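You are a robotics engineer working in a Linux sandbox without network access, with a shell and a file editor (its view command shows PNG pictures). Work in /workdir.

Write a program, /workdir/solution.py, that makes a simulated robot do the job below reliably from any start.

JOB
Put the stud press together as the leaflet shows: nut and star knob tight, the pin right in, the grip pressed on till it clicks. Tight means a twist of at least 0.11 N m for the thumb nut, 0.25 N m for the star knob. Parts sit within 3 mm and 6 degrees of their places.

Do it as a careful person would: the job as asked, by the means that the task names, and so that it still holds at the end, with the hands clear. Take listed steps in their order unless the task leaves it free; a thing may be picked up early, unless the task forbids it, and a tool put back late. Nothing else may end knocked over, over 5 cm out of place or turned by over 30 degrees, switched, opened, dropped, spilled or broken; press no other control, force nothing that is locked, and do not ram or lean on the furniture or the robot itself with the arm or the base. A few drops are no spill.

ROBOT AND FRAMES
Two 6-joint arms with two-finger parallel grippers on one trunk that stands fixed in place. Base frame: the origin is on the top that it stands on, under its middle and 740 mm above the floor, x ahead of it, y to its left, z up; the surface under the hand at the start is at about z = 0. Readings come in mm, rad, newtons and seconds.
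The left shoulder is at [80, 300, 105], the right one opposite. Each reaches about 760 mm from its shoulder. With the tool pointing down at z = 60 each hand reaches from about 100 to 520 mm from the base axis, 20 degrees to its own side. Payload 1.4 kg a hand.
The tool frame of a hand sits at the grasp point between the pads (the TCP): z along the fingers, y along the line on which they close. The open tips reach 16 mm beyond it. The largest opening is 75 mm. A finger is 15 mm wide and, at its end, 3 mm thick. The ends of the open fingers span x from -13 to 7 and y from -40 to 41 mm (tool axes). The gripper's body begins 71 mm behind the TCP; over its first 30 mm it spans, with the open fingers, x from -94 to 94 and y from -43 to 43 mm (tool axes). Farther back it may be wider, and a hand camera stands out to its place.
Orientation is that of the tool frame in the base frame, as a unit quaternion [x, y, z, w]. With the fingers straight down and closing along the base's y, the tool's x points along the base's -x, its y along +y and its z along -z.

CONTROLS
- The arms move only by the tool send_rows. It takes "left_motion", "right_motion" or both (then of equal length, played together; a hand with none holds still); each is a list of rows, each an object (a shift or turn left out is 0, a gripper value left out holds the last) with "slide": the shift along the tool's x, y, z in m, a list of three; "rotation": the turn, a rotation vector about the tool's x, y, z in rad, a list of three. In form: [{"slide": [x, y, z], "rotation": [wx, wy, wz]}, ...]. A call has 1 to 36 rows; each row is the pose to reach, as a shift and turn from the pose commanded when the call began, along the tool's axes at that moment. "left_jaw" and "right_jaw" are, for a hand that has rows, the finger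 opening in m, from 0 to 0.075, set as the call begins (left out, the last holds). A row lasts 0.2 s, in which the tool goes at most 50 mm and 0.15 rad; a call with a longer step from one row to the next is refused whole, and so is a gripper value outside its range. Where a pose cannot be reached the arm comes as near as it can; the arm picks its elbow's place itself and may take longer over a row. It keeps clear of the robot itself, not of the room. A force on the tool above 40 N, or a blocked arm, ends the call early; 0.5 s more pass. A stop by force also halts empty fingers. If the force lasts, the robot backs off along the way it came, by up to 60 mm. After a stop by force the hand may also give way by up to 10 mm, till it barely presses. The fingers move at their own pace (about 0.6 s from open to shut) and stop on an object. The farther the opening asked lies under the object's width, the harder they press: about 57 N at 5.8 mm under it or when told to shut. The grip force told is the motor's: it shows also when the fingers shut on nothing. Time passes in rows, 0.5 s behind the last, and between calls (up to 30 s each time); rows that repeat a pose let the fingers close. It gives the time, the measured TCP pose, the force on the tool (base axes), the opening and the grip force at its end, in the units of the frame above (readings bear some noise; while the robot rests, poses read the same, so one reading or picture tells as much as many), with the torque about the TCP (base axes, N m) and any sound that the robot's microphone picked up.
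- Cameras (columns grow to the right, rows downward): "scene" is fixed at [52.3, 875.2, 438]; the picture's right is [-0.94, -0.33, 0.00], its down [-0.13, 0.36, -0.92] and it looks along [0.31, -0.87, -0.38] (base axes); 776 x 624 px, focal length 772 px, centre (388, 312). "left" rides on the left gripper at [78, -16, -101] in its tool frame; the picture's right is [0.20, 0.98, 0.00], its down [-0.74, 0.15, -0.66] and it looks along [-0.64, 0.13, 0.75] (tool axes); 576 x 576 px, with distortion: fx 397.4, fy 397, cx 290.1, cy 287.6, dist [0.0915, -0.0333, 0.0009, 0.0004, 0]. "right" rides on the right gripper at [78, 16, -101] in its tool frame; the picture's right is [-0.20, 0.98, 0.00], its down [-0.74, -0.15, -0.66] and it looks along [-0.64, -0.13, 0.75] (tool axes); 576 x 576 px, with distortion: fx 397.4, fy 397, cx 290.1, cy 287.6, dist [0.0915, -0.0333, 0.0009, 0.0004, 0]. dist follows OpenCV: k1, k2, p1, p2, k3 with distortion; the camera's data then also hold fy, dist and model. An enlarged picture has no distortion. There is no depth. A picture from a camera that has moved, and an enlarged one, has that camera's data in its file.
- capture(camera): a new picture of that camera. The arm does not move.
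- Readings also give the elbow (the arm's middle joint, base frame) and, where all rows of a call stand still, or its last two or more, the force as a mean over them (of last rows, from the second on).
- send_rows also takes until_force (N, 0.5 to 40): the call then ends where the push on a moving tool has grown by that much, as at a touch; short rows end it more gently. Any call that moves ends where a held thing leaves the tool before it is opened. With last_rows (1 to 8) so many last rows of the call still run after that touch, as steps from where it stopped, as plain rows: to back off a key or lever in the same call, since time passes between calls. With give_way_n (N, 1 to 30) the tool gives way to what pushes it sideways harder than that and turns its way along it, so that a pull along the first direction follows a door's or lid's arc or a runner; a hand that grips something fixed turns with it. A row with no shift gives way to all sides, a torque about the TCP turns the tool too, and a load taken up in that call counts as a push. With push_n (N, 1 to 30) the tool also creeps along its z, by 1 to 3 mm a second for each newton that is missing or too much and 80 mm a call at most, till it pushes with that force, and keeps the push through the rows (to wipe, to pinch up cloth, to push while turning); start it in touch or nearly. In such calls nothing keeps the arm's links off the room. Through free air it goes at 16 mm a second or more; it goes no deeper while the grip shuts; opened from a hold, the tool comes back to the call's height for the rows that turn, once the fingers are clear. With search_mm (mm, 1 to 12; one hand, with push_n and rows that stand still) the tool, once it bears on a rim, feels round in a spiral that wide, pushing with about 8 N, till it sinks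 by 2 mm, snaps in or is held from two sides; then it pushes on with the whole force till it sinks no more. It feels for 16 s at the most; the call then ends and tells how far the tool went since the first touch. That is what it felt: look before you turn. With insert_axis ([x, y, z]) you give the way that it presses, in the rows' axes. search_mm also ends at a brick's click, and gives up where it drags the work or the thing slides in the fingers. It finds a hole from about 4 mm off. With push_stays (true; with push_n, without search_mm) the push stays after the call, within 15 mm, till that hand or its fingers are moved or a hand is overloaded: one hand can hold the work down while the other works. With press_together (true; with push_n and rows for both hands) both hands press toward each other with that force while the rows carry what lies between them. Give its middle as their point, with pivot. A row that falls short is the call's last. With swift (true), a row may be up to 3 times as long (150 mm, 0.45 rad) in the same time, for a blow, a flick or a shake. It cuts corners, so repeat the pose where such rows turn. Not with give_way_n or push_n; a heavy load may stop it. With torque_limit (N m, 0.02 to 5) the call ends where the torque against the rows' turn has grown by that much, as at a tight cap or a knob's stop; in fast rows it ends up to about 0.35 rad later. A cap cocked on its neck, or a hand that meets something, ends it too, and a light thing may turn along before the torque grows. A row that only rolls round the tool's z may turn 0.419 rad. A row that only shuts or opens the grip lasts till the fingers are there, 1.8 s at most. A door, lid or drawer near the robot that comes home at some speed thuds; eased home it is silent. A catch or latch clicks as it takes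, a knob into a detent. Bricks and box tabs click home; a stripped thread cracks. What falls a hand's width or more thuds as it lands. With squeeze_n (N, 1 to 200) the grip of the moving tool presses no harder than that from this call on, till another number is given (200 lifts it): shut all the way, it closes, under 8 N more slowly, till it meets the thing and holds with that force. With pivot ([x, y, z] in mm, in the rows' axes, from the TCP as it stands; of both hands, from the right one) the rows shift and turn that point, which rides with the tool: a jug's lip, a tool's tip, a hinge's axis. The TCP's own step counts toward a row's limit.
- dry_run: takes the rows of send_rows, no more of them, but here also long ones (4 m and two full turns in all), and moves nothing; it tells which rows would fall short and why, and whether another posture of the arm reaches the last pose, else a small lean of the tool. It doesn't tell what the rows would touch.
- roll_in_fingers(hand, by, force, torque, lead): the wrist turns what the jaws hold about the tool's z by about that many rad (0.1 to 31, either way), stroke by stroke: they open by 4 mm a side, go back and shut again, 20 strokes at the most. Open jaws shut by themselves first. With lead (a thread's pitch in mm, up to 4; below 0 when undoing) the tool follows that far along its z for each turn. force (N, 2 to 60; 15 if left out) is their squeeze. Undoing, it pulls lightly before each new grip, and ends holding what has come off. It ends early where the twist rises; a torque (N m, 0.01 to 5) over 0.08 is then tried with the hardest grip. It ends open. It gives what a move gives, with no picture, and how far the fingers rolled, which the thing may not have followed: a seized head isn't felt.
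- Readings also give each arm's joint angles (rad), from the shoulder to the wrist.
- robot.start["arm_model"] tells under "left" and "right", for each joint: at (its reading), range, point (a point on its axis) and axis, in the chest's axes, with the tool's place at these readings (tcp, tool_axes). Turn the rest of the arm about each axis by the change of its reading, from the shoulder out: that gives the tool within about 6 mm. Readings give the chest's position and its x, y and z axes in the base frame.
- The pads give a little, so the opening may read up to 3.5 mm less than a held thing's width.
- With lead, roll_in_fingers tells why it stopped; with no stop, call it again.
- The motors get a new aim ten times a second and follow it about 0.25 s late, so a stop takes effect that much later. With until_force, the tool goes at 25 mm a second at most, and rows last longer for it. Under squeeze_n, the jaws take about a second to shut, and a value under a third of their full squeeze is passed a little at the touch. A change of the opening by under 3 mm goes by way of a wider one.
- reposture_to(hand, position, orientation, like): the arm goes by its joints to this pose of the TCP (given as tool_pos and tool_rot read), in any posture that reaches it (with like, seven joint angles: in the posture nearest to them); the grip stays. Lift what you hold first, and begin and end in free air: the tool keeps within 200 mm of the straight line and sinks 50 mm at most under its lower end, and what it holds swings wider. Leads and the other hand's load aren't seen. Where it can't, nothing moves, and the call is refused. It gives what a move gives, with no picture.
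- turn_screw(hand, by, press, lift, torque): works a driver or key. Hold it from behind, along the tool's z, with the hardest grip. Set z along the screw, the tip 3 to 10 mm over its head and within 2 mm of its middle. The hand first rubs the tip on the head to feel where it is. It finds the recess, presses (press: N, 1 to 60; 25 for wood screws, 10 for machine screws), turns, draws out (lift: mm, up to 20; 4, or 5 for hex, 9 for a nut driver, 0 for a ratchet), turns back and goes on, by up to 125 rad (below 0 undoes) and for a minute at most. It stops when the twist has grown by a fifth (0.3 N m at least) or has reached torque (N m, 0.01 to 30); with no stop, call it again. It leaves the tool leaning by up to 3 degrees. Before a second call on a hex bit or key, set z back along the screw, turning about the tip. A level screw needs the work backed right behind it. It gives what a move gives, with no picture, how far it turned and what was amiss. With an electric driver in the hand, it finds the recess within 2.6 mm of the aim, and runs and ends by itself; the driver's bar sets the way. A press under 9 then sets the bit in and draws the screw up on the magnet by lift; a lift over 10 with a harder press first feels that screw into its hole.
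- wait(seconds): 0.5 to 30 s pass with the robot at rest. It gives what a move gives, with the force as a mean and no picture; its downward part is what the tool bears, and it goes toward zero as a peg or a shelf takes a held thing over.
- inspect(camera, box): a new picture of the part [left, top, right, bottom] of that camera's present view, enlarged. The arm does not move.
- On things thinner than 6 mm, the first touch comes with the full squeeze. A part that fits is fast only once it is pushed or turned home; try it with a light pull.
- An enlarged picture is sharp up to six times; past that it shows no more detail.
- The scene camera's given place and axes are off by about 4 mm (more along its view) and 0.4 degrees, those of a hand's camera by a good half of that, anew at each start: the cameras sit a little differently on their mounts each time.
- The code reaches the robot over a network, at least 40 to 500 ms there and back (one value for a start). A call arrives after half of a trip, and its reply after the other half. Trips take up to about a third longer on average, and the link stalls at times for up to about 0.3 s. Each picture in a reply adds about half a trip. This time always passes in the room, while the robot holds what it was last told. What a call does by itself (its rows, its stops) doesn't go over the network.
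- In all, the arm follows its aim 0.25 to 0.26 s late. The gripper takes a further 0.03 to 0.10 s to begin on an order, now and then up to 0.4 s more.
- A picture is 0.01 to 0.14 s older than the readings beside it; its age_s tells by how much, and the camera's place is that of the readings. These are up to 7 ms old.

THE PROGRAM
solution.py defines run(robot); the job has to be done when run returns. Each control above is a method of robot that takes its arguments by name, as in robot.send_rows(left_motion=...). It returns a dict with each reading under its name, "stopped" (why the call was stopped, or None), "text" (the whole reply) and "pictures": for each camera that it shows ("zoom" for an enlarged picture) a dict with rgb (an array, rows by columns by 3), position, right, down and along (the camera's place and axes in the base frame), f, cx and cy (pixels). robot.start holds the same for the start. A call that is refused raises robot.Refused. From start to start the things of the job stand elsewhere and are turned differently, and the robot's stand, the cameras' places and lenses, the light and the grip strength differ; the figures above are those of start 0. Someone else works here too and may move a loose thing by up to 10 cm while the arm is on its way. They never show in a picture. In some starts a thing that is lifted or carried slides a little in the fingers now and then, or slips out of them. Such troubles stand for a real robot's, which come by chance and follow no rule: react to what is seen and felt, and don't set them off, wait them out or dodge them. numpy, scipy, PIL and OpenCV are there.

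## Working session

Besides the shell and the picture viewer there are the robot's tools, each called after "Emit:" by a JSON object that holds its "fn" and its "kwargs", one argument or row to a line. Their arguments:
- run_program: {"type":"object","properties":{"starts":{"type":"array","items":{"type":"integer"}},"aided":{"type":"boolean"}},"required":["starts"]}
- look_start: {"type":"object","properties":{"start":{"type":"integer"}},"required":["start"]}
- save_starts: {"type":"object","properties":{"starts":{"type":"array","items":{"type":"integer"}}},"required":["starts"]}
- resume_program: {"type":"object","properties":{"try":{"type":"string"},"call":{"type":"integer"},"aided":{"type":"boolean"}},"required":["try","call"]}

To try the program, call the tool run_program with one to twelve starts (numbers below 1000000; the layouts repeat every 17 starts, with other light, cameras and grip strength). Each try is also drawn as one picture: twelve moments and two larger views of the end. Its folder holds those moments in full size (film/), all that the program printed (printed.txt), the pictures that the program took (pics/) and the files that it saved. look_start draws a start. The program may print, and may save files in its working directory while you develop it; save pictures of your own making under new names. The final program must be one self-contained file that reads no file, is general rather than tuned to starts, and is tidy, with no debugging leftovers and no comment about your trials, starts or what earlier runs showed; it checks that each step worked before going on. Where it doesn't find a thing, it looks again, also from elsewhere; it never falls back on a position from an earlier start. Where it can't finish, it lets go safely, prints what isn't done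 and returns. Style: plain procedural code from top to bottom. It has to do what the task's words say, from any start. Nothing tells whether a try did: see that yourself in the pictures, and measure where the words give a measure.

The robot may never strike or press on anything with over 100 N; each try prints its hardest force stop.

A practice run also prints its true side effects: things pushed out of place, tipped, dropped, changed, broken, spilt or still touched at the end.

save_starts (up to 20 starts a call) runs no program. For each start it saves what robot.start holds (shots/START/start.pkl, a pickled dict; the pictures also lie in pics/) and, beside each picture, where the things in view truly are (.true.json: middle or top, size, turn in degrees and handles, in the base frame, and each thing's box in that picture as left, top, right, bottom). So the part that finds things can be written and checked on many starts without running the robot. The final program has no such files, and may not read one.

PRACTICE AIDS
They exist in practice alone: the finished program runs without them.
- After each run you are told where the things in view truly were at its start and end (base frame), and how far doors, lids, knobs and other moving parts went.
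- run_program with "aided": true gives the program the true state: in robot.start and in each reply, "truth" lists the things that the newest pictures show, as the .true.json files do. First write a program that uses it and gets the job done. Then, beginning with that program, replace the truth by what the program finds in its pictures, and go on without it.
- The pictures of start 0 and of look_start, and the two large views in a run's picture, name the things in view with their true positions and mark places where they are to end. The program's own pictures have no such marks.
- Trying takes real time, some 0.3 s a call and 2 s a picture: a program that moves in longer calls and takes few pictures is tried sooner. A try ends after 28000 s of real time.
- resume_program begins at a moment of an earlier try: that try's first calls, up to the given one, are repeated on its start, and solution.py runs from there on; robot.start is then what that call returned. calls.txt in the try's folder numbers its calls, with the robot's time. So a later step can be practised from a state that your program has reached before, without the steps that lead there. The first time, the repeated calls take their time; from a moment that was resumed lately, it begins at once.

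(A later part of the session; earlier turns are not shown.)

Emit:
{"fn": "run_program", "kwargs": {
  "starts": [52,38,39,42,44,45,47,48]
}}

```text
start 52: the program ran to its end; ended at 2397 s after 895 calls; force stops 0; side effects: none; picture: runs/019_start52/film.png
truly, at the start (base frame, mm): lower die middle [317.0, 334.0, 37.0], turned -75.0 degrees; edge guide middle [227.0, 226.0, 10.0], turned -9.0 degrees; press head middle [421.0, -53.0, 48.0], turned -105.0 degrees; return spring middle [205.0, 138.0, 13.0], turned 139.0 degrees; press ram middle [328.0, 290.0, 58.0], turned -75.0 degrees; press lever middle [214.0, -104.0, 16.0], turned 19.0 degrees; pivot pin middle [402.0, 242.0, 22.0], turned -22.0 degrees; thumb nut middle [177.0, 306.0, 12.0], turned -177.0 degrees; star knob middle [260.0, 131.0, 13.0], turned 177.0 degrees; lever grip middle [265.0, -76.0, 23.0], turned 19.0 degrees; parts block middle [328.0, 290.0, 18.0], turned -75.0 degrees; lever rest middle [237.0, -86.0, 9.0], turned -71.0 degrees; press leaflet middle [576.0, -41.0, 133.0], turned -92.0 degrees; figure four type middle [375.0, 625.0, 24.0], turned 90.0 degrees; type stick middle [375.0, 625.0, 9.0], turned -90.0 degrees; letter l type middle [280.0, 625.0, 24.0], turned -90.0 degrees
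truly, at the end (base frame, mm): lower die middle [350.0, 52.0, 25.0], turned 42.0 degrees; edge guide middle [350.0, 94.0, 34.0], turned -87.0 degrees; press head middle [350.0, 98.0, 153.0], turned -90.0 degrees; return spring middle [349.0, 53.0, 158.0], turned -149.0 degrees; press ram middle [350.0, 53.0, 125.0], turned -45.0 degrees; press lever middle [348.0, 14.0, 198.0], turned -93.0 degrees; pivot pin middle [346.0, 88.0, 190.0], turned -90.0 degrees; thumb nut middle [350.0, 97.0, 40.0], turned 14.0 degrees; star knob middle [349.0, 139.0, 157.0], turned -129.0 degrees; lever grip middle [345.0, -68.0, 211.0], turned 0.0 degrees; parts block middle [328.0, 290.0, 18.0], turned -76.0 degrees; lever rest middle [237.0, -86.0, 9.0], turned -71.0 degrees; letter s type middle [375.0, 583.0, 24.0], turned -90.0 degrees; type stick middle [280.0, 625.0, 9.0], turned -90.0 degrees; figure four type middle [375.0, 625.0, 24.0], turned 90.0 degrees; type stick middle [375.0, 625.0, 9.0], turned -90.0 degrees
The press is put together.

start 38: the program ran to its end; ended at 963 s after 385 calls; force stops 0; side effects: none; picture: runs/019_start38/film.png
truly, at the start (base frame, mm): lower die middle [340.0, 331.0, 37.0], turned -61.0 degrees; edge guide middle [408.0, 103.0, 10.0], turned 109.0 degrees; press head middle [105.0, -29.0, 48.0], turned 69.0 degrees; return spring middle [419.0, -197.0, 13.0], turned -43.0 degrees; press ram middle [361.0, 292.0, 58.0], turned -61.0 degrees; press lever middle [220.0, -130.0, 16.0], turned 2.0 degrees; pivot pin middle [231.0, 51.0, 22.0], turned 173.0 degrees; thumb nut middle [170.0, 229.0, 12.0], turned 118.0 degrees; star knob middle [178.0, 114.0, 13.0], turned -93.0 degrees; lever grip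 middle [277.0, -118.0, 23.0], turned 2.0 degrees; parts block middle [361.0, 292.0, 18.0], turned -61.0 degrees; lever rest middle [247.0, -119.0, 9.0], turned -88.0 degrees; figure four type middle [325.0, 575.0, 24.0], turned 90.0 degrees; type stick middle [325.0, 575.0, 9.0], turned -90.0 degrees; press leaflet middle [572.0, -39.0, 133.0], turned -90.0 degrees; letter l type middle [230.0, 575.0, 24.0], turned -90.0 degrees
truly, at the end (base frame, mm): lower die middle [300.0, 2.0, 25.0], turned 66.0 degrees; edge guide middle [299.0, 45.0, 34.0], turned -90.0 degrees; press head middle [105.0, -29.0, 48.0], turned 69.0 degrees; return spring middle [419.0, -197.0, 13.0], turned -43.0 degrees; press ram middle [361.0, 292.0, 58.0], turned -61.0 degrees; press lever middle [220.0, -130.0, 16.0], turned 2.0 degrees; pivot pin middle [231.0, 51.0, 22.0], turned 173.0 degrees; thumb nut middle [300.0, 47.0, 40.0], turned 19.0 degrees; star knob middle [178.0, 114.0, 13.0], turned -93.0 degrees; lever grip middle [277.0, -118.0, 23.0], turned 2.0 degrees; parts block middle [361.0, 292.0, 18.0], turned -61.0 degrees; lever rest middle [247.0, -119.0, 9.0], turned -88.0 degrees; type stick middle [325.0, 575.0, 9.0], turned -90.0 degrees; letter t type middle [325.0, 617.0, 24.0], turned -90.0 degrees
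Trouble: no way was found to get the head to its place
Trouble: no way was found to get the head to its place
Trouble: no way was found to get the head to its place
Trouble: no way was found to get the head to its place
Not done: the head on the column, the star knob tight, the spring over the bore, the ram through the spring, the lever in its fork, the pin right in, the grip clicked on.

start 39: the program ran to its end; ended at 2498 s after 920 calls; force stops 0; side effects: none; picture: runs/019_start39/film.png
truly, at the start (base frame, mm): lower die middle [348.0, 278.0, 37.0], turned -82.0 degrees; edge guide middle [176.0, 95.0, 10.0], turned 106.0 degrees; press head middle [236.0, -43.0, 48.0], turned -42.0 degrees; return spring middle [440.0, 168.0, 13.0], turned 163.0 degrees; press ram middle [355.0, 233.0, 58.0], turned -82.0 degrees; press lever middle [354.0, -230.0, 16.0], turned 9.0 degrees; pivot pin middle [434.0, 68.0, 22.0], turned -97.0 degrees; thumb nut middle [276.0, 190.0, 12.0], turned -17.0 degrees; star knob middle [268.0, 118.0, 13.0], turned -107.0 degrees; lever grip middle [409.0, -212.0, 23.0], turned 9.0 degrees; parts block middle [355.0, 233.0, 18.0], turned -82.0 degrees; lever rest middle [380.0, -216.0, 9.0], turned -81.0 degrees; letter s type middle [375.0, 483.0, 24.0], turned -90.0 degrees; figure four type middle [375.0, 525.0, 24.0], turned 90.0 degrees; type stick middle [375.0, 525.0, 9.0], turned -90.0 degrees; letter l type middle [280.0, 525.0, 24.0], turned -90.0 degrees
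truly, at the end (base frame, mm): lower die middle [350.0, -48.0, 25.0], turned 153.0 degrees; edge guide middle [351.0, -6.0, 34.0], turned -90.0 degrees; press head middle [351.0, -2.0, 153.0], turned -89.0 degrees; return spring middle [351.0, -48.0, 158.0], turned -112.0 degrees; press ram middle [352.0, -48.0, 125.0], turned -67.0 degrees; press lever middle [349.0, -86.0, 197.0], turned -90.0 degrees; pivot pin middle [346.0, -12.0, 189.0], turned -89.0 degrees; thumb nut middle [350.0, -3.0, 40.0], turned 40.0 degrees; star knob middle [351.0, 39.0, 158.0], turned -53.0 degrees; lever grip middle [348.0, -169.0, 210.0], turned -1.0 degrees; parts block middle [354.0, 233.0, 18.0], turned -82.0 degrees; lever rest middle [379.0, -216.0, 9.0], turned -81.0 degrees; letter l type middle [280.0, 525.0, 24.0], turned -90.0 degrees; letter s type middle [375.0, 483.0, 24.0], turned -90.0 degrees; type stick middle [280.0, 525.0, 9.0], turned -90.0 degrees; figure four type middle [375.0, 525.0, 24.0], turned 90.0 degrees
Trouble: the spring is no longer where it was
The press is put together.

start 42: the program ran to its end; ended at 1775 s after 570 calls; force stops 0; side effects: none; picture: runs/019_start42/film.png
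truly, at the start (base frame, mm): lower die middle [425.0, 276.0, 37.0], turned -95.0 degrees; edge guide middle [472.0, 387.0, 10.0], turned -152.0 degrees; press head middle [333.0, -248.0, 48.0], turned 143.0 degrees; return spring middle [228.0, 34.0, 13.0], turned 40.0 degrees; press ram middle [421.0, 231.0, 58.0], turned -95.0 degrees; press lever middle [121.0, -113.0, 16.0], turned 14.0 degrees; pivot pin middle [388.0, 194.0, 28.0], turned -106.0 degrees; thumb nut middle [175.0, 258.0, 12.0], turned -51.0 degrees; star knob middle [190.0, 133.0, 13.0], turned 161.0 degrees; lever grip middle [174.0, -90.0, 23.0], turned 14.0 degrees; parts block middle [421.0, 231.0, 18.0], turned -95.0 degrees; press leaflet middle [577.0, 116.0, 133.0], turned -92.0 degrees; letter s type middle [325.0, 583.0, 24.0], turned -90.0 degrees; lever rest middle [145.0, -97.0, 9.0], turned -76.0 degrees; figure four type middle [325.0, 625.0, 24.0], turned 90.0 degrees; type stick middle [325.0, 625.0, 9.0], turned -90.0 degrees
truly, at the end (base frame, mm): lower die middle [300.0, 52.0, 25.0], turned 16.0 degrees; edge guide middle [300.0, 94.0, 34.0], turned -88.0 degrees; press head middle [333.0, -248.0, 48.0], turned 143.0 degrees; return spring middle [228.0, 34.0, 13.0], turned 40.0 degrees; press ram middle [421.0, 231.0, 58.0], turned -95.0 degrees; press lever middle [121.0, -113.0, 16.0], turned 14.0 degrees; pivot pin middle [388.0, 194.0, 28.0], turned -106.0 degrees; thumb nut middle [300.0, 97.0, 40.0], turned -166.0 degrees; star knob middle [190.0, 133.0, 13.0], turned 161.0 degrees; lever grip middle [174.0, -90.0, 23.0], turned 14.0 degrees; parts block middle [421.0, 231.0, 18.0], turned -95.0 degrees; lever rest middle [145.0, -97.0, 9.0], turned -76.0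 degrees; letter s type middle [325.0, 583.0, 24.0], turned -90.0 degrees; letter l type middle [230.0, 625.0, 24.0], turned -90.0 degrees; type stick middle [230.0, 625.0, 9.0], turned -90.0 degrees; figure four type middle [325.0, 625.0, 24.0], turned 90.0 degrees
Trouble: the nut does not sit right
Trouble: the nut does not sit right
Trouble: the nut does not sit right
Trouble: the nut does not sit right
Not done: the thumb nut tight, the head on the column, the star knob tight, the spring over the bore, the ram through the spring, the lever in its fork, the pin right in, the grip clicked on.

start 44: the program ran to its end; ended at 2161 s after 841 calls; force stops 0; side effects: none; picture: runs/019_start44/film.png
truly, at the start (base frame, mm): lower die middle [320.0, 197.0, 37.0], turned -90.0 degrees; edge guide middle [230.0, 235.0, 10.0], turned -60.0 degrees; press head middle [394.0, -39.0, 48.0], turned -96.0 degrees; return spring middle [341.0, -185.0, 13.0], turned 162.0 degrees; press ram middle [320.0, 152.0, 58.0], turned -90.0 degrees; press lever middle [190.0, -269.0, 16.0], turned -2.0 degrees; pivot pin middle [455.0, 203.0, 22.0], turned -83.0 degrees; thumb nut middle [106.0, -16.0, 12.0], turned 100.0 degrees; star knob middle [190.0, -41.0, 13.0], turned -98.0 degrees; lever grip middle [247.0, -261.0, 23.0], turned -2.0 degrees; letter s type middle [325.0, 433.0, 24.0], turned -90.0 degrees; parts block middle [320.0, 152.0, 18.0], turned -90.0 degrees; lever rest middle [217.0, -260.0, 9.0], turned -92.0 degrees; type stick middle [325.0, 475.0, 9.0], turned -90.0 degrees; press leaflet middle [567.0, -132.0, 133.0], turned -86.0 degrees; sample label middle [390.0, 690.0, 1.0], turned -87.0 degrees
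truly, at the end (base frame, mm): lower die middle [300.0, -98.0, 25.0], turned 28.0 degrees; edge guide middle [300.0, -56.0, 34.0], turned -91.0 degrees; press head middle [300.0, -52.0, 153.0], turned -90.0 degrees; return spring middle [300.0, -98.0, 158.0], turned 157.0 degrees; press ram middle [300.0, -98.0, 125.0], turned -71.0 degrees; press lever middle [297.0, -135.0, 198.0], turned -90.0 degrees; pivot pin middle [295.0, -61.0, 190.0], turned -91.0 degrees; thumb nut middle [300.0, -53.0, 40.0], turned 43.0 degrees; star knob middle [302.0, -10.0, 157.0], turned -8.0 degrees; lever grip middle [295.0, -218.0, 211.0], turned -11.0 degrees; lever rest middle [217.0, -260.0, 9.0], turned -91.0 degrees; parts block middle [320.0, 151.0, 18.0], turned -90.0 degrees; type stick middle [230.0, 475.0, 9.0], turned -90.0 degrees; type stick middle [325.0, 475.0, 9.0], turned -90.0 degrees; press leaflet middle [567.0, -132.0, 133.0], turned -86.0 degrees
Trouble: the fingers missed the ram
The press is put together.

start 45: the program ran to its end; ended at 2087 s after 835 calls; force stops 0; side effects: none; picture: runs/019_start45/film.png
truly, at the start (base frame, mm): lower die middle [366.0, 229.0, 37.0], turned -83.0 degrees; edge guide middle [444.0, -77.0, 10.0], turned -88.0 degrees; press head middle [433.0, -272.0, 48.0], turned 130.0 degrees; return spring middle [108.0, 101.0, 13.0], turned -20.0 degrees; press ram middle [371.0, 185.0, 58.0], turned -83.0 degrees; press lever middle [168.0, -151.0, 16.0], turned -13.0 degrees; pivot pin middle [403.0, 71.0, 22.0], turned 44.0 degrees; thumb nut middle [317.0, 78.0, 12.0], turned 84.0 degrees; star knob middle [215.0, 33.0, 13.0], turned -146.0 degrees; lever grip middle [226.0, -156.0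, 23.0], turned -13.0 degrees; parts block middle [371.0, 185.0, 18.0], turned -83.0 degrees; letter s type middle [375.0, 433.0, 24.0], turned -90.0 degrees; figure four type middle [375.0, 475.0, 24.0], turned 90.0 degrees; type stick middle [375.0, 475.0, 9.0], turned -90.0 degrees; letter l type middle [280.0, 475.0, 24.0], turned -90.0 degrees; type stick middle [280.0, 475.0, 9.0], turned -90.0 degrees
truly, at the end (base frame, mm): lower die middle [350.0, -98.0, 25.0], turned 20.0 degrees; edge guide middle [349.0, -55.0, 34.0], turned -91.0 degrees; press head middle [350.0, -52.0, 153.0], turned -90.0 degrees; return spring middle [351.0, -98.0, 158.0], turned -102.0 degrees; press ram middle [350.0, -97.0, 125.0], turned -77.0 degrees; press lever middle [348.0, -136.0, 197.0], turned -90.0 degrees; pivot pin middle [345.0, -62.0, 189.0], turned -90.0 degrees; thumb nut middle [350.0, -53.0, 40.0], turned -171.0 degrees; star knob middle [349.0, -11.0, 158.0], turned -126.0 degrees; lever grip middle [346.0, -218.0, 211.0], turned -2.0 degrees; lever rest middle [196.0, -149.0, 9.0], turned -103.0 degrees; letter l type middle [280.0, 475.0, 24.0], turned -90.0 degrees; parts block middle [371.0, 185.0, 18.0], turned -83.0 degrees; type stick middle [280.0, 475.0, 9.0], turned -90.0 degrees; letter s type middle [375.0, 433.0, 24.0], turned -90.0 degrees; letter z type middle [280.0, 517.0, 24.0], turned -90.0 degrees
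The press is put together.

start 47: the program ran to its end; ended at 2990 s after 1233 calls; force stops 0; side effects: none; picture: runs/019_start47/film.png
truly, at the start (base frame, mm): lower die middle [377.0, 140.0, 37.0], turned -88.0 degrees; edge guide middle [217.0, 290.0, 10.0], turned 2.0 degrees; press head middle [138.0, -62.0, 48.0], turned 11.0 degrees; press ram middle [379.0, 95.0, 58.0], turned -88.0 degrees; press lever middle [187.0, -301.0, 16.0], turned 30.0 degrees; pivot pin middle [331.0, -2.0, 22.0], turned 133.0 degrees; thumb nut middle [166.0, 189.0, 12.0], turned 155.0 degrees; star knob middle [162.0, 42.0, 13.0], turned 1.0 degrees; lever grip middle [232.0, -264.0, 23.0], turned 30.0 degrees; letter s type middle [275.0, 433.0, 24.0], turned -90.0 degrees; lever rest middle [206.0, -279.0, 9.0], turned -60.0 degrees; parts block middle [379.0, 95.0, 18.0], turned -88.0 degrees; figure four type middle [275.0, 475.0, 24.0], turned 90.0 degrees; type stick middle [275.0, 475.0, 9.0], turned -90.0 degrees; press leaflet middle [531.0, -66.0, 133.0], turned -90.0 degrees; type leaflet middle [529.0, 690.0, 133.0], turned -90.0 degrees
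truly, at the end (base frame, mm): lower die middle [250.0, -98.0, 25.0], turned -95.0 degrees; edge guide middle [251.0, -56.0, 34.0], turned -90.0 degrees; press head middle [250.0, -52.0, 153.0], turned -90.0 degrees; return spring middle [250.0, -98.0, 158.0], turned -150.0 degrees; press ram middle [250.0, -97.0, 125.0], turned -65.0 degrees; press lever middle [248.0, -136.0, 198.0], turned -90.0 degrees; pivot pin middle [245.0, -61.0, 190.0], turned 89.0 degrees; star knob middle [251.0, -8.0, 157.0], turned 62.0 degrees; lever grip middle [245.0, -218.0, 211.0], turned -4.0 degrees; lever rest middle [206.0, -279.0, 9.0], turned -60.0 degrees; letter s type middle [275.0, 433.0, 24.0], turned -90.0 degrees; figure four type middle [275.0, 475.0, 24.0], turned 90.0 degrees; type stick middle [180.0, 475.0, 9.0], turned -90.0 degrees; type stick middle [275.0, 475.0, 9.0], turned -90.0 degrees; letter t type middle [275.0, 517.0, 24.0], turned -90.0 degrees; parts block middle [379.0, 95.0, 18.0], turned -88.0 degrees
Trouble: no way was found to get the pin to its place
Trouble: no way was found to get the pin to its place
Trouble: the lever is no longer where it was
The press is put together.

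start 48: the program ran to its end; ended at 2232 s after 949 calls; force stops 0; side effects: none; picture: runs/019_start48/film.png
truly, at the start (base frame, mm): lower die middle [270.0, 163.0, 37.0], turned -84.0 degrees; edge guide middle [273.0, -175.0, 10.0], turned 2.0 degrees; press head middle [449.0, -277.0, 48.0], turned 149.0 degrees; return spring middle [455.0, -191.0, 13.0], turned -113.0 degrees; press ram middle [275.0, 118.0, 58.0], turned -84.0 degrees; press lever middle [180.0, -281.0, 16.0], turned 11.0 degrees; pivot pin middle [369.0, 46.0, 22.0], turned 149.0 degrees; thumb nut middle [116.0, 95.0, 12.0], turned -30.0 degrees; star knob middle [155.0, 38.0, 13.0], turned 149.0 degrees; lever grip middle [235.0, -260.0, 23.0], turned 11.0 degrees; letter s type middle [375.0, 433.0, 24.0], turned -90.0 degrees; figure four type middle [375.0, 475.0, 24.0], turned 90.0 degrees; type stick middle [375.0, 475.0, 9.0], turned -90.0 degrees; lever rest middle [206.0, -266.0, 9.0], turned -79.0 degrees; parts block middle [275.0, 118.0, 18.0], turned -84.0 degrees; type stick middle [280.0, 475.0, 9.0], turned -90.0 degrees
truly, at the end (base frame, mm): lower die middle [350.0, -98.0, 25.0], turned 64.0 degrees; edge guide middle [350.0, -55.0, 34.0], turned -90.0 degrees; press head middle [351.0, -52.0, 153.0], turned -89.0 degrees; return spring middle [352.0, -98.0, 158.0], turned -34.0 degrees; press ram middle [352.0, -97.0, 125.0], turned -28.0 degrees; press lever middle [351.0, -136.0, 197.0], turned -89.0 degrees; pivot pin middle [347.0, -62.0, 189.0], turned 91.0 degrees; thumb nut middle [350.0, -53.0, 40.0], turned -97.0 degrees; star knob middle [349.0, -11.0, 158.0], turned -127.0 degrees; lever grip middle [351.0, -219.0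, 210.0], turned -8.0 degrees; lever rest middle [205.0, -265.0, 9.0], turned -79.0 degrees; parts block middle [275.0, 117.0, 18.0], turned -84.0 degrees; type stick middle [280.0, 475.0, 9.0], turned -90.0 degrees; letter s type middle [375.0, 433.0, 24.0], turned -90.0 degrees; letter z type middle [280.0, 517.0, 24.0], turned -90.0 degrees; figure four type middle [375.0, 475.0, 24.0], turned 90.0 degrees
Trouble: the spring does not sit right
Trouble: the fingers missed the grip
The press is put together.
```

```bash
cd /workdir; X='settle\|anchor\|turn \|STOP' W=150 w/L 019_start42 'before nut' 'zzzz' | tail -48
```

```text
[522] line [0.62 0.09 1.17 0.82 -0.17 -0.16]
[524] feed 0 6.46 [-0.05 -1.27 6.46 -0.05 0.07 -0.06] [1.6 -1.12 2.78]
[524] strokes -68.00 28.00
[579] seated nut match 0.78 [5.13 2.39 0.46] [-0.2 -2.4 5.12 -0.35 0.29 1.37]
[631] seated nut match 0.77 [2.82 2.4 0.51] [-0.23 -2.39 2.81 -0.27 0.42 0.84]
[659] seated nut match 0.81 [1.95 2.35 0.47] [-0.29 -2.34 1.94 -0.28 0.39 -1.36]
[689] seated nut match 0.77 [-0.1 2.59 0.42] [0.22 -2.58 -0.11 0.08 0.42 -1.85]
[703] seated nut match 0.78 [0.15 2.82 0.35] [0.14 -2.81 0.14 -0.14 0.34 -3.26]
[719] seated nut match 0.78 [-0.29 2.58 0.52] [0.18 -2.57 -0.3 -0.14 0.5 -0.79]
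[735] seated nut match 0.78 [-0.08 3.32 0.46] [0.24 -3.31 -0.09 0.03 0.49 -8.76]
[751] seated nut match 0.78 [0.9 2.49 0.59] [-0.24 -2.48 0.89 -0.45 0.46 -7.13]
[770] seated nut match 0.76 [-0.28 2.69 0.78] [0.19 -2.68 -0.29 -0.57 0.64 -11.68]
[787] seated nut match 0.77 [-0.23 2.58 0.59] [0.23 -2.57 -0.24 -0.16 0.68 -21.24]
[803] seated nut match 0.78 [-0.46 2.51 0.52] [0.29 -2.49 -0.48 -0.33 0.63 -29.77]
[819] seated nut match 0.79 [0.21 3.54 0.61] [-0. -3.54 0.2 -0.67 0.48 -31.11]
[835] seated nut match 0.78 [0.13 3.17 0.93] [0.09 -3.17 0.12 -0.97 0.5 -23.76]
[851] seated nut match 0.80 [0.27 3.1 0.65] [-0.06 -3.1 0.25 -0.64 0.46 -19.67]
[869] seated nut match 0.79 [0.28 3.55 0.13] [0.2 -3.55 0.27 -0.18 0.19 -19.54]
[887] seated nut match 0.80 [0.13 3.12 0.36] [0.12 -3.12 0.11 -0.06 0.45 -21.3]
[903] seated nut match 0.80 [1.39 2.37 0.41] [-0.37 -2.34 1.38 -0.4 0.35 -16.77]
[908] seated nut match 0.71 [1.06 3.5 0.29] [0.06 -3.51 1.05 -0.3 0.21 -11.53]
[908] TROUBLE the nut does not sit right
[909] SNAP before nut call 404 t 1286.60 cpu 111.49
[923] close nut 2 match 0.83 0.39 [-0.55 -0.36 0.71 0. -0. -0.61] [288.46 96.21 28.32]
[950] strokes -64.00 4.00
[969] seated nut match 0.83 [0.59 2.82 0.48] [-0.21 -2.82 0.58 -0.19 0.45 -1.7]
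[981] seated nut match 0.85 [0.54 2.63 0.43] [-0.17 -2.63 0.52 -0.18 0.34 5.91]
[994] seated nut match 0.84 [0.47 2.49 0.45] [-0.12 -2.49 0.46 -0.29 0.35 -1.17]
[1007] seated nut match 0.85 [0.47 2.59 0.45] [-0.23 -2.58 0.46 -0.32 0.31 -0.43]
[1020] seated nut match 0.84 [0.57 2.93 0.43] [-0.2 -2.92 0.56 -0.21 0.38 -1.14]
[1033] seated nut match 0.84 [0.71 3.69 0.64] [-0.31 -3.68 0.69 -0.5 0.43 -2.83]
[1047] seated nut match 0.83 [0.4 2.08 0.39] [-0.19 -2.08 0.4 -0.28 0.33 -6.33]
[1052] seated nut match 0.87 [0.65 3.31 0.09] [-0.29 -3.3 0.64 0.08 0.06 2.01]
[1052] TROUBLE the nut does not sit right
[1053] SNAP before nut call 485 t 1533.20 cpu 129.92
[1063] close nut 2 match 0.89 0.38 [0.49 -0.2 0.79 -0.01 -0. -2.26] [289.15 96.59 27.99]
[1083] strokes -64.00 4.00
[1102] seated nut match 0.83 [0.92 2.57 0.45] [-0.41 -2.54 0.91 -0.29 0.32 3.22]
[1116] seated nut match 0.82 [0.87 2.58 0.54] [-0.41 -2.55 0.86 -0.41 0.3 4.07]
[1130] seated nut match 0.81 [0.53 1.37 0.34] [-0.35 -1.33 0.53 -0.21 0.26 2.02]
[1135] seated nut match 0.83 [0.99 2.65 0.05] [-0.4 -2.62 0.98 0.06 0.01 6.26]
[1135] TROUBLE the nut does not sit right
[1136] SNAP before nut call 535 t 1672.10 cpu 138.09
[1146] close nut 2 match 0.68 0.40 [1.77 -0.26 0.11 0.01 -0. 7.98] [290.32 97.2 27.64]
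[1165] strokes -64.00 4.00
[1184] seated nut match 0.85 [0.89 2.4 0.33] [-0.43 -2.36 0.88 -0.22 0.2 5.11]
[1188] seated nut match 0.85 [1. 2.77 0.08] [-0.38 -2.75 0.99 0.02 0.06 4.6]
[1189] TROUBLE the nut does not sit right
```

```bash
cd /workdir && grep "close base\|seated die\|seated guide\|calib" runs/019_start42/log.txt | tr -s ' ' | cut -c1-200; grep -B4 -A1 "seated nut" runs/019_start42/log.txt | sed -n 22,36p | tr -s ' ' | cut -c1-160; ls runs/019_start42/*base* runs/019_start42/*seated_nut* | head -8; cat src/07_fitting.py src/10_looking.py
```

```text
[119] calib 3910 0.43 0.91 0.51 1.40 9
[137] calib 4645 0.23 0.96 0.68 1.42 9
[160] calib 5716 0.21 0.97 0.63 1.45 9
[285] close base 4 match 0.49 0.00 [-0.45 3.8 -1.83 0.32 0.28 -0.31] [288.87 143.4 -1.25]
[374] seated die match 0.90 [0.41 0.46 0.19] [ 0.07 -0.45 0.41 0.11 -0.13 -3.62]
[438] seated guide match 0.80 [0.37 0.78 1.73] [ 0.37 -0.68 0.37 -0.25 -0.74 -1.55]
[683] STOP left stopped in row 8 (left hand): the torque grew by the amount asked; the commanded pose is now the measured one [-1.3 2.1 -1. ] 
[683] turn 23 0.88 twist -0.04 [-1.3 2.1 -1. ] 19.60 25.20 [ 0. -0. 0. 0. 0. 0.]
[688] anchor left 0.65 345.64 [-0.65 -0.84 -0.09]
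[688] anchor right 0.67 332.73 [ 3.01 -1.35 2.08]
[689] seated nut match 0.77 [-0.1 2.59 0.42] [ 0.22 -2.58 -0.11 0.08 0.42 -1.85]
[689] pic 26
--
[698] STOP left stopped in row 4 (left hand): the torque grew by the amount asked; the commanded pose is now the measured one [-2.4 1.1 0.6] 
[698] turn 25 -0.63 twist -0.03 [-2.4 1.1 0.6] 19.80 22.40 [ 0. -0. 0. 0. 0. 0.]
[703] anchor left 0.64 337.44 [-0.7 -0.53 -0.18]
[703] anchor right 0.67 332.17 [ 2.89 -1.22 2.08]
[703] seated nut match 0.78 [0.15 2.82 0.35] [ 0.14 -2.81 0.14 -0.14 0.34 -3.26]
[703] pic 27
--
[713] STOP left stopped in row 4 (left hand): the torque grew by the amount asked; the commanded pose is now the measured one [-0.8 -0.4 0. ] 
runs/019_start42/001_close_base.jpg
runs/019_start42/023_seated_nut.jpg
runs/019_start42/024_seated_nut.jpg
runs/019_start42/025_seated_nut.jpg
runs/019_start42/026_seated_nut.jpg
runs/019_start42/027_seated_nut.jpg
runs/019_start42/028_seated_nut.jpg
runs/019_start42/029_seated_nut.jpg
# ---------------------------------------------------------------- fitting shapes to pictures

def shading(view):
    """The picture in a form in which steps of brightness and of colour count alike, in thousandths."""
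    if view.shades is None:
        logs = 1000 * np.log(cv2.GaussianBlur(view.rgb.astype(np.float32), (0, 0), 0.9) + 14)
        view.shades = (logs + 0.8 * (logs - logs.mean(axis=2, keepdims=True))).astype(np.int16)
    return view.shades


def unblocked(view, points, screens, border=3):
    """Which points lie in the picture and behind none of the screens, given as (shape, pose)."""
    eye, pixels = view.pose[:3, 3], project(view, points)
    free = ((points - eye) @ view.pose[:3, 2] > 20) & (pixels > border).all(axis=1)
    free &= (pixels < np.array(view.rgb.shape[1::-1]) - 1 - border).all(axis=1)
    ways = unit(points - eye)
    for shape, place in screens:
        near = free & (norm(np.cross(apply(place, shape.bounds.mean(axis=0)) - eye, ways)) < shape.radius)
        if near.any():
            back = inverse(place)
            free[near] = ~hidden(shape.solids, apply(back, eye), apply(back, points[near]))
    return free


def wire_edges(wire, eye):
    """Rows of edge points on both sides of a coiled wire, but for those that the wire itself hides."""
    side = wire.radius * unit(np.cross(wire.edges[:, 3:6], eye - wire.edges[:, :3]))
    rows = np.r_[wire.edges, wire.edges] + np.pad(np.r_[side, -side], ((0, 0), (0, 10)))
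    ways, middles = rows[:, :3] - eye, wire.edges[:, :3] - eye
    crossed = cdist(unit(ways), unit(middles)) * norm(middles) < 1.05 * wire.radius
    return rows[~(crossed & (norm(middles) < norm(ways)[:, None] - 1.5)).any(axis=1)]


def seen_edges(view, shape, place, screens):
    """The rows of the shape's edge points that the view shows, and which of them are on its outline."""
    eye = apply(inverse(place), view.pose[:3, 3])
    if shape.wire and view.focal[0] > 3 * norm(eye):
        edges = wire_edges(shape.wire, eye)
        edges = edges[unblocked(view, apply(place, edges[:, :3]), screens)]
        return edges, np.ones(len(edges), bool)
    toward = eye - shape.edges[:, :3]
    one, two = [np.sum(toward * shape.edges[:, k:k + 3], axis=1) > 0 for k in (6, 9)]
    rows = np.flatnonzero((one != two) | (one & shape.sharp))
    rows = rows[unblocked(view, apply(place, shape.edges[rows, :3]), [(shape, place), *screens])]
    return shape.edges[rows], (one != two)[rows]


def edge_scan(view, shape, place, screens, reach):
    """How strongly the picture changes across each of the shape's edges, up to so many mm to either side."""
    edges, outline = seen_edges(view, shape, place, screens)
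    if len(edges) < 8:
        return None
    points = apply(place, edges[:, :3])
    pixels = project(view, points)
    along = project(view, points + 0.1 * edges[:, 3:6] @ place[:3, :3].T) - pixels
    scale = view.focal[0] / np.median(norm(points - view.pose[:3, 3]))
    weight = edges[:, 12] * norm(along) / (0.1 * scale) * np.where(outline, 1.0, 0.6)
    along = unit(along)
    across = along[:, ::-1] * [-1, 1]
    stride = max(1.0, reach * scale / 25)
    offsets = stride * np.arange(-int(reach * scale / stride) - 4, int(reach * scale / stride) + 5)
    shades = shading(view) if stride < 1.5 else cv2.GaussianBlur(shading(view), (0, 0), 0.6 * stride)
    spots = pixels[:, None] + across[:, None] * offsets[:, None]
    limit = np.array(view.rgb.shape[1::-1]) - 1
    strips = np.array([sample(shades, np.clip(spots + side * stride * along[:, None], 0, limit))
                       for side in (-3, -1.5, 0, 1.5, 3)], np.float32) / 1000
    mean = strips.mean(axis=0)
    change = norm(mean[:, 2:] - mean[:, :-2]) - 0.35 * norm(strips[3] - strips[1])[:, 1:-1]
    change = np.maximum(change, 0)
    before, middle, after = change[:, :-2], change[:, 1:-1], change[:, 2:]
    peak = (middle >= before) & (middle > after)
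    offsets = offsets[2:-2] + stride * np.where(peak, 0.5 * (before - after) / np.minimum(before + after - 2 * middle, -1e-6), 0)
    floor = 0.035 + 2 * np.percentile(change, 35)
    strength = peak * middle ** 3 / (middle ** 3 + floor ** 3) * (0.6 + 0.4 * np.minimum(middle / 0.4, 1))
    return Record(view=view, points=edges[:, :3], pixels=pixels, across=across, offsets=offsets / scale,
                  strength=strength, weight=weight, scale=scale, outline=outline)


def edge_travel(scan, places):
    """How many mm each scanned point has gone across its edge when the shape takes these poses."""
    return np.sum((project(scan.view, apply(places, scan.points)) - scan.pixels) * scan.across, axis=-1) / scan.scale


def fit_shape(shape, place, sights, spread, reaches=(4.0, 1.5, 0.8), prior=None):
    """Moves a shape till its edges lie on those in the pictures.

    sights are (view, screens); spread's columns are the steps (see nudged) by which the pose may well be off from
    the prior one.
    """
    prior = place if prior is None else prior
    state = np.linalg.lstsq(spread, difference(place, prior), rcond=None)[0]
    for reach in reaches:
        scans = [scan for view, screens in sights if (scan := edge_scan(view, shape, place, screens, reach))]
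        for width in reach * np.array([0.7, 0.6, 0.5, 0.4, 0.32, 0.25]):
            trials = nudged(prior, (state + np.r_[[0 * state], 1e-3 * np.eye(len(state))]) @ spread.T)
            stiffness, pull = np.eye(len(state)), -state
            for scan in scans:
                travel = edge_travel(scan, trials)
                slopes, misses = (travel[1:] - travel[0]) * 1e3, scan.offsets - travel[0][:, None]
                blur = max(width, 0.9 / scan.scale)
                odds = scan.strength * np.exp(-0.5 * (misses / blur) ** 2)
                total = odds.sum(axis=1)
                weight = scan.weight * total / (total + 0.15) / (blur ** 2 + 0.05)
                stiffness = stiffness + (slopes * weight) @ slopes.T
                pull = pull + (slopes * weight) @ ((odds * misses).sum(axis=1) / (total + 1e-9))
            state = state + np.linalg.solve(stiffness, pull)
        place = nudged(prior, spread @ state)
    return place


def edge_match(shape, place, sights):
    """The share of the shape's visible edges that the pictures bear out, and their length in mm."""
    borne, length = 0.0, 1e-6
    for view, screens in sights:
        if scan := edge_scan(view, shape, place, screens, 1.5):
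            near = scan.strength * np.exp(-0.5 * (scan.offsets / max(0.45, 1.0 / scan.scale)) ** 2)
            borne, length = borne + near.max(axis=1) @ scan.weight, length + scan.weight.sum()
    return borne / length, length


def loose(shift, twist, lift=None, tilt=None):
    """A spread: mm in the level, degrees about the vertical, mm up and degrees of tilt."""
    lift, tilt = shift if lift is None else lift, twist if tilt is None else tilt
    return np.diag([shift, shift, lift, tilt * DEG, tilt * DEG, twist * DEG])


def slid(thing, place):
    """The poses to try for a thing: a long one's long edges fit however far it is slid along them."""
    size = np.ptp(thing.shape.bounds, axis=0)
    shifts = [0, -6, 6, -12, 12] if size.max() > 2.8 * np.median(size) else [0]
    return list(place @ pose(np.outer(shifts, np.eye(3)[size.argmax()])))


def refit(thing, sights, spread):
    """Fits a thing near its pose; from farther starts too, if it matches worse than it used to. Gives match and pose."""
    best, starts = (0.0, thing.pose), [thing.pose, *slid(thing, thing.pose)]
    for attempt in range(-len(starts), 20):
        start = starts[attempt] if attempt < 0 else nudged(
            thing.pose, spread @ RANDOM.normal(size=spread.shape[1]) * (attempt + 1) ** 0.5 * 0.6)
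        reaches = (4.0, 2.0, 1.0, 0.6) if -len(starts) < attempt < 0 or attempt % 2 else (1.5, 1.0, 0.6)
        place = fit_shape(thing.shape, start, sights, spread, reaches, thing.pose)
        match = edge_match(thing.shape, place, sights)[0]
        if match > best[0] + 0.01 + 0.003 * norm((place - best[1])[:3, 3]):
            best = (match, place)
        if attempt >= -1 and best[0] > (0.87 if attempt < 7 else 0.72) * thing.match:
            break
    return best


def spun(thing, place):
    """The poses to try for a thing whose turn about its own axis shows but is not known."""
    angles = np.arange(8) * 45 if thing.shape.wire else np.arange(4) * 18 if thing.name == "knob" else np.zeros(1)
    return list(place @ turn(Z, angles * DEG))
# ---------------------------------------------------------------- looking

# Postures of the left arm, in degrees, that look over its half of the bench from high above anything on it.
SURVEY = np.array([
    (17, -52, 101, 95, 27, -49), (46, 2, 85, 84, 46, -111), (26, -8, 87, 97, 34, -113), (-29, 26, 59, 87, 56, -96),
    (-43, -14, 93, 95, 48, -49), (-41, 4, 79, 94, 54, -5), (-57, -13, 80, 97, 9, -45), (-36, -23, 92, 97, -18, -110),
    (-6, -17, 84, 97, -5, -112), (-50, -6, 99, 29, 14, -113), (-45, 34, 22, 94, 12, -45), (-47, 7, 66, 96, -19, 21),
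    (-74, 4, 82, 97, -46, 100), (-46, 33, 27, 97, -6, 101), (-16, 5, 68, 97, -1, 110), (28, -27, 93, 97, 6, 104),
    (-14, -25, 102, 86, -31, 109), (-91, -44, 102, 92, -24, 93)]) * DEG


def look(cell, arm, points=None):
    """A picture from a hand's camera; with points, enlarged round them."""
    if points is None:
        picture = cell.robot.capture(camera=arm.name)["pictures"][arm.name]
    else:
        lens = cell.lenses[arm.name]
        lens.pose = camera_pose(arm, arm.joints)
        pixels, size = project(lens, points), lens.rgb.shape[0]
        half = np.clip(np.ptp(pixels, axis=0).max() / 2 + 18, size / 12, size / 2)
        middle = np.clip((pixels.min(axis=0) + pixels.max(axis=0)) / 2, half, size - half)
        corners = [int(round(v)) for v in (*(middle - half), *(middle + half))]
        picture = cell.robot.inspect(camera=arm.name, box=corners)["pictures"]["zoom"]
    view, other = hand_view(arm, picture), cell.arms[OTHER[arm.name]]
    view.screens = hand_pieces(cell, arm, arm.tool, arm.gap)[:3] + hand_pieces(cell, other, other.tool, other.gap)
    return view


def viewpoint(cell, arm, points, screens, dislike):
    """Joint readings from which a hand's camera sees the points, or None. dislike rates the directions to the camera."""
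    count, middle = 20000, points.mean(axis=0)
    away = RANDOM.uniform(175, 330, count) + 2 * norm(points - middle).max()
    spots = apply(arm.mount, unit(RANDOM.uniform([-0.3, -0.45, 1], [0.3, -0.3, 1], (count, 3))) * away[:, None])
    axes = Rotation.random(count, RANDOM).as_matrix()
    tools = pose(middle - (axes @ spots[..., None])[..., 0], axes)
    joints = joints_for(arm, tools)
    costs = dislike(unit((tools @ arm.mount)[:, :3, 3] - middle)) + away / 500 + norm((joints - arm.joints) * JOINT_LEVER) / 2500
    order = np.argsort(costs)
    order = order[joint_room(joints[order]) > 0.08]
    space, lens, other = surroundings(cell, arm), cell.lenses[arm.name], cell.arms[OTHER[arm.name]]
    links = arm_balls(cell, other, other.joints[None], other.gap)[0, -10:]
    screens, best = screens + hand_pieces(cell, other, other.tool, other.gap), (np.inf, None)
    for k in order[:700]:
        if costs[k] > best[0]:
            break
        if clearance(cell, space, arm, joints[k], arm.gap, load_of(arm))[0] < 20:
            continue
        lens.pose = tools[k] @ arm.mount
        if (cdist(np.linspace(lens.pose[:3, 3], middle, 12), links[:, :3]) > links[:, 3]).all():
            seen = unblocked(lens, points, screens + hand_pieces(cell, arm, tools[k], arm.gap)[:3]).mean()
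            if seen > 0.15 and costs[k] + 2 * (1 - seen) < best[0]:
                best = (costs[k] + 2 * (1 - seen), joints[k])
    return best[1]


def go_and_see(cell, arm, points, screens, dislike):
    """Takes a hand's camera to where it sees the points. Tells whether it got there."""
    for _ in range(2):
        joints = viewpoint(cell, arm, points, screens, dislike)
        route = None if joints is None else find_route(cell, arm, joints, arm.gap)
        if route is not None:
            travel(cell, arm, joints, route=route)
            return True
    return False


def unlike(taken):
    """A rating of directions that favours looking slantwise from above, and across these directions."""
    return lambda ways: sum(1.5 * (ways @ way) ** 2 for way in taken) + abs(ways[:, 2] - 0.6)


def nearer_first(cell, place):
    return sorted(cell.arms.values(), key=lambda arm: (arm.holds is not None, norm(arm.foot[:3, 3] - place)))


def look_round(cell, things, outline, count, first=None, across=()):
    """Up to so many pictures of some things from different sides, by whichever hand can take them."""
    views, points = [], np.concatenate([sample_points(thing) for thing in things])
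    for arm in nearer_first(cell, points[0]):
        while len(views) < count and not arm.stays:
            taken = [unit(view.pose[:3, 3] - points.mean(axis=0)) for view in views]
            park(cell, cell.arms[OTHER[arm.name]])
            if not go_and_see(cell, arm, points, screens_for(cell, things), first if first and not views else unlike([*taken, *across])):
                break
            views.append(look(cell, arm, outline))
    return views


def screens_for(cell, things):
    return [(other.shape, other.pose) for other in standing_things(cell, [thing.name for thing in things])]


def outline_of(thing):
    return apply(thing.pose, thing.shape.bounds)


def sample_points(thing):
    """A few points on a thing's upper surfaces."""
    points = apply(thing.pose, thing.shape.skin[::len(thing.shape.skin) // 60])
    return points[points[:, 2] > np.percentile(points[:, 2], 35)]


def survey(cell):
    """Pictures of the whole bench from the free hands. Where there is no room, the arm is turned less far."""
    views = []
    for arm in cell.arms.values():
        park(cell, arm)
    for arm in [arm for arm in cell.arms.values() if not arm.holds]:
        side, space = SIDE[arm.name], surroundings(cell, arm)
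        for posture in SURVEY:
            choices = posture * [(side * share, 1, 1, 1, side, side) for share in np.linspace(1, 0.3, 15)]
            for joints in choices[clearance(cell, space, arm, choices, arm.gap) > 18][:1]:
                travel(cell, arm, joints, 4.0)
                views.append(look(cell, arm))
        park(cell, arm)
    return views


def search(cell, views, wanted):
    """Finds out from a survey which loose things still lie where they did, and where the others are."""
    for thing in standing_things(cell):
        if not thing.fitted and judge(cell, thing, thing.pose, views, 3.0)[0] < 0.5:
            thing.pose = None
    for thing in cell.things.values():
        thing.checked &= thing.pose is not None
    note_clutter(cell, views, hunt(cell, views, wanted))


def close_guesses(cell, thing):
    """The poses that a thing may have where it was seen from afar: a round one may lie either way round."""
    middle = outline_of(thing).mean(axis=0)
    flipped, turned = [pose(middle) @ turn(axis, np.pi) @ pose(-middle) @ thing.pose for axis in (thing.pose[:3, 0], Z)]
    if thing.shape.wire and flipped[2, 2] > 0:
        return spun(thing, flipped)
    if on_press(cell, thing):
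        return spun(thing, thing.pose) + press_seats(cell, thing)
    ways = [thing.pose, flipped, turned] if len(thing.turns) == ROUND and not thing.shape.wire else spun(thing, thing.pose)
    return [guess for way in ways for guess in slid(thing, way)]


def best_lookalike(cell, thing, place, sights):
    """How well the best of the other loose brass parts fits where a brass part seems to be, top on top."""
    matches = [0.0]
    for other in cell.things.values():
        if other.colour == thing.colour == BRASS and other is not thing and not (other.fitted or other.handled):
            guess = place @ pose(Z * (thing.shape.bounds[-1] - other.shape.bounds[-1]))
            matches.append(fit_resting(other, guess, sights, (4.0, 1.5, 0.8))[0])
    return max(matches)


def look_closely(cell, thing):
    """Fits a thing in enlarged pictures. Tells whether it is there."""
    count, least = (2, 0.44) if thing.name in STEPS else (4, 0.33)
    endwise = (lambda ways: -3 * abs(ways @ thing.pose[:3, 2])) if thing.name == "grip" and not on_press(cell, thing) else None
    views = look_round(cell, [thing], outline_of(thing), count, endwise)
    sights = sights_of(cell, thing, views)
    match, place = max((fit_resting(thing, guess, sights, reaches) for guess in close_guesses(cell, thing)
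                        for reaches in ((4.0, 1.5, 0.8), (1.5, 0.8))), key=lambda find: find[0])
    log(' close', thing.name, len(views), 'match', match, best_lookalike(cell, thing, place, sights), difference(place, thing.pose) / [1, 1, 1, DEG, DEG, DEG], place[:3, 3])  #DEV
    show(cell, 'close', sights, thing, place)  #DEV
    if match > max(least - 0.02 * thing.failures, best_lookalike(cell, thing, place, sights) - 0.04):
        thing.pose, thing.match, thing.not_at = place, match, []
    elif views:
        thing.pose, thing.not_at = None, [*thing.not_at, thing.pose]
    return thing.pose is not None


def locate(cell, thing):
    """Makes sure of where a thing is. If it is not there, looks the whole bench over, in the end also among its likes."""
    views = []
    for _ in range(5):
        if thing.pose is None:
            for other in standing_things(cell):
                if views and other.colour == thing.colour and not (other.checked or other.fitted):
                    other.pose = None
            views = views or survey(cell)
            search(cell, views, thing)
        if thing.pose is not None and (thing.checked or look_closely(cell, thing)):
            thing.checked = True
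            return
    raise Trouble(f"the {thing.name} is nowhere to be seen")
```

```bash
cd /workdir && grep "close base" runs/01[79]*/log.txt | tr -s ' ' | cut -c1-200; grep -B3 -A1 "close base" runs/019_start42/log.txt | cut -c1-200; w/M 019_start42 4 0.7 1 26
```

```text
runs/017_start19/log.txt:[399] close base 4 match 0.50 0.00 [-0.23 -0.17 0.43 -0.01 0.01 -0.45] [339.86 38.96 0.84]
runs/017_start20/log.txt:[425] close base 4 match 0.50 0.00 [-0.44 -0.66 0.85 -0.08 0.12 0.05] [298.52 -60.45 1.05]
runs/017_start21/log.txt:[402] close base 4 match 0.45 0.00 [-0.2 0.22 1.43 -0.06 -0.04 0.17] [286.33 89.65 1.82]
runs/017_start24/log.txt:[409] close base 4 match 0.55 0.00 [ 0.35 0.36 0.8 0.04 -0.08 -0.22] [340.05 -11.02 1.16]
runs/017_start29/log.txt:[403] close base 4 match 0.59 0.00 [ 0.24 0.96 0.22 0.05 -0.09 0.02] [345.16 -61.73 0.68]
runs/017_start31/log.txt:[403] close base 4 match 0.48 0.00 [ 0.38 -0.23 0. -0. -0.14 -0.01] [346.65 -6.25 0.36]
runs/017_start33/log.txt:[387] close base 4 match 0.59 0.00 [ 0.1 -0.41 0.34 -0.09 -0.08 0.21] [345.9 88.77 0.77]
runs/017_start40/log.txt:[404] close base 4 match 0.39 0.00 [-0.82 0.24 -1.25 -0.02 0.01 0.37] [241.92 -14.3 -0.66]
runs/019_start38/log.txt:[255] close base 4 match 0.45 0.00 [-0.29 0.27 2.08 -0.12 0.07 0.33] [286.17 89.63 2.43]
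runs/019_start39/log.txt:[285] close base 4 match 0.45 0.00 [-0.61 -0.42 0.99 -0.04 0.14 -0.27] [344.65 36.13 1.49]
runs/019_start42/log.txt:[285] close base 4 match 0.49 0.00 [-0.45 3.8 -1.83 0.32 0.28 -0.31] [288.87 143.4 -1.25]
runs/019_start44/log.txt:[282] close base 4 match 0.51 0.00 [ 0.88 0.14 0.21 0.06 -0.16 -0.47] [294.53 -10.22 0.53]
runs/019_start45/log.txt:[277] close base 4 match 0.52 0.00 [-0.26 0.25 0.96 -0.04 -0.12 -0.02] [342.86 -3.6 1.28]
runs/019_start47/log.txt:[282] close base 4 match 0.45 0.00 [ 0.89 -1.99 -1.37 -0.33 -0.1 -0.19] [250.06 -8.53 -0.89]
runs/019_start48/log.txt:[274] close base 4 match 0.50 0.00 [ 0.19 0.12 1.11 0.08 -0.14 -0.08] [347.01 -6.18 1.5 ]
runs/019_start52/log.txt:[271] close base 4 match 0.38 0.00 [ 0.32 -0.3 -0.73 -0.12 -0.02 0.05] [348.77 137.5 -0.3 ]
[255] hunt nut (0.82, 163, 257, 14, 1.0) (0.82, 163, 257, 15, 1.0) (0.82, 163, 257, 15, 1.0)
[257] hunt die (0.87, 412, 276, 40, 1.0) (0.36, 404, 185, 40, 1.0)
[265] hunt pin (0.81, 377, 195, 33, 1.0) (0.81, 377, 195, 33, 1.0) (0.81, 377, 195, 33, 1.0)
[285]  close base 4 match 0.49 0.00 [-0.45  3.8  -1.83  0.32  0.28 -0.31] [288.87 143.4   -1.25]
[285]       pic 1
```

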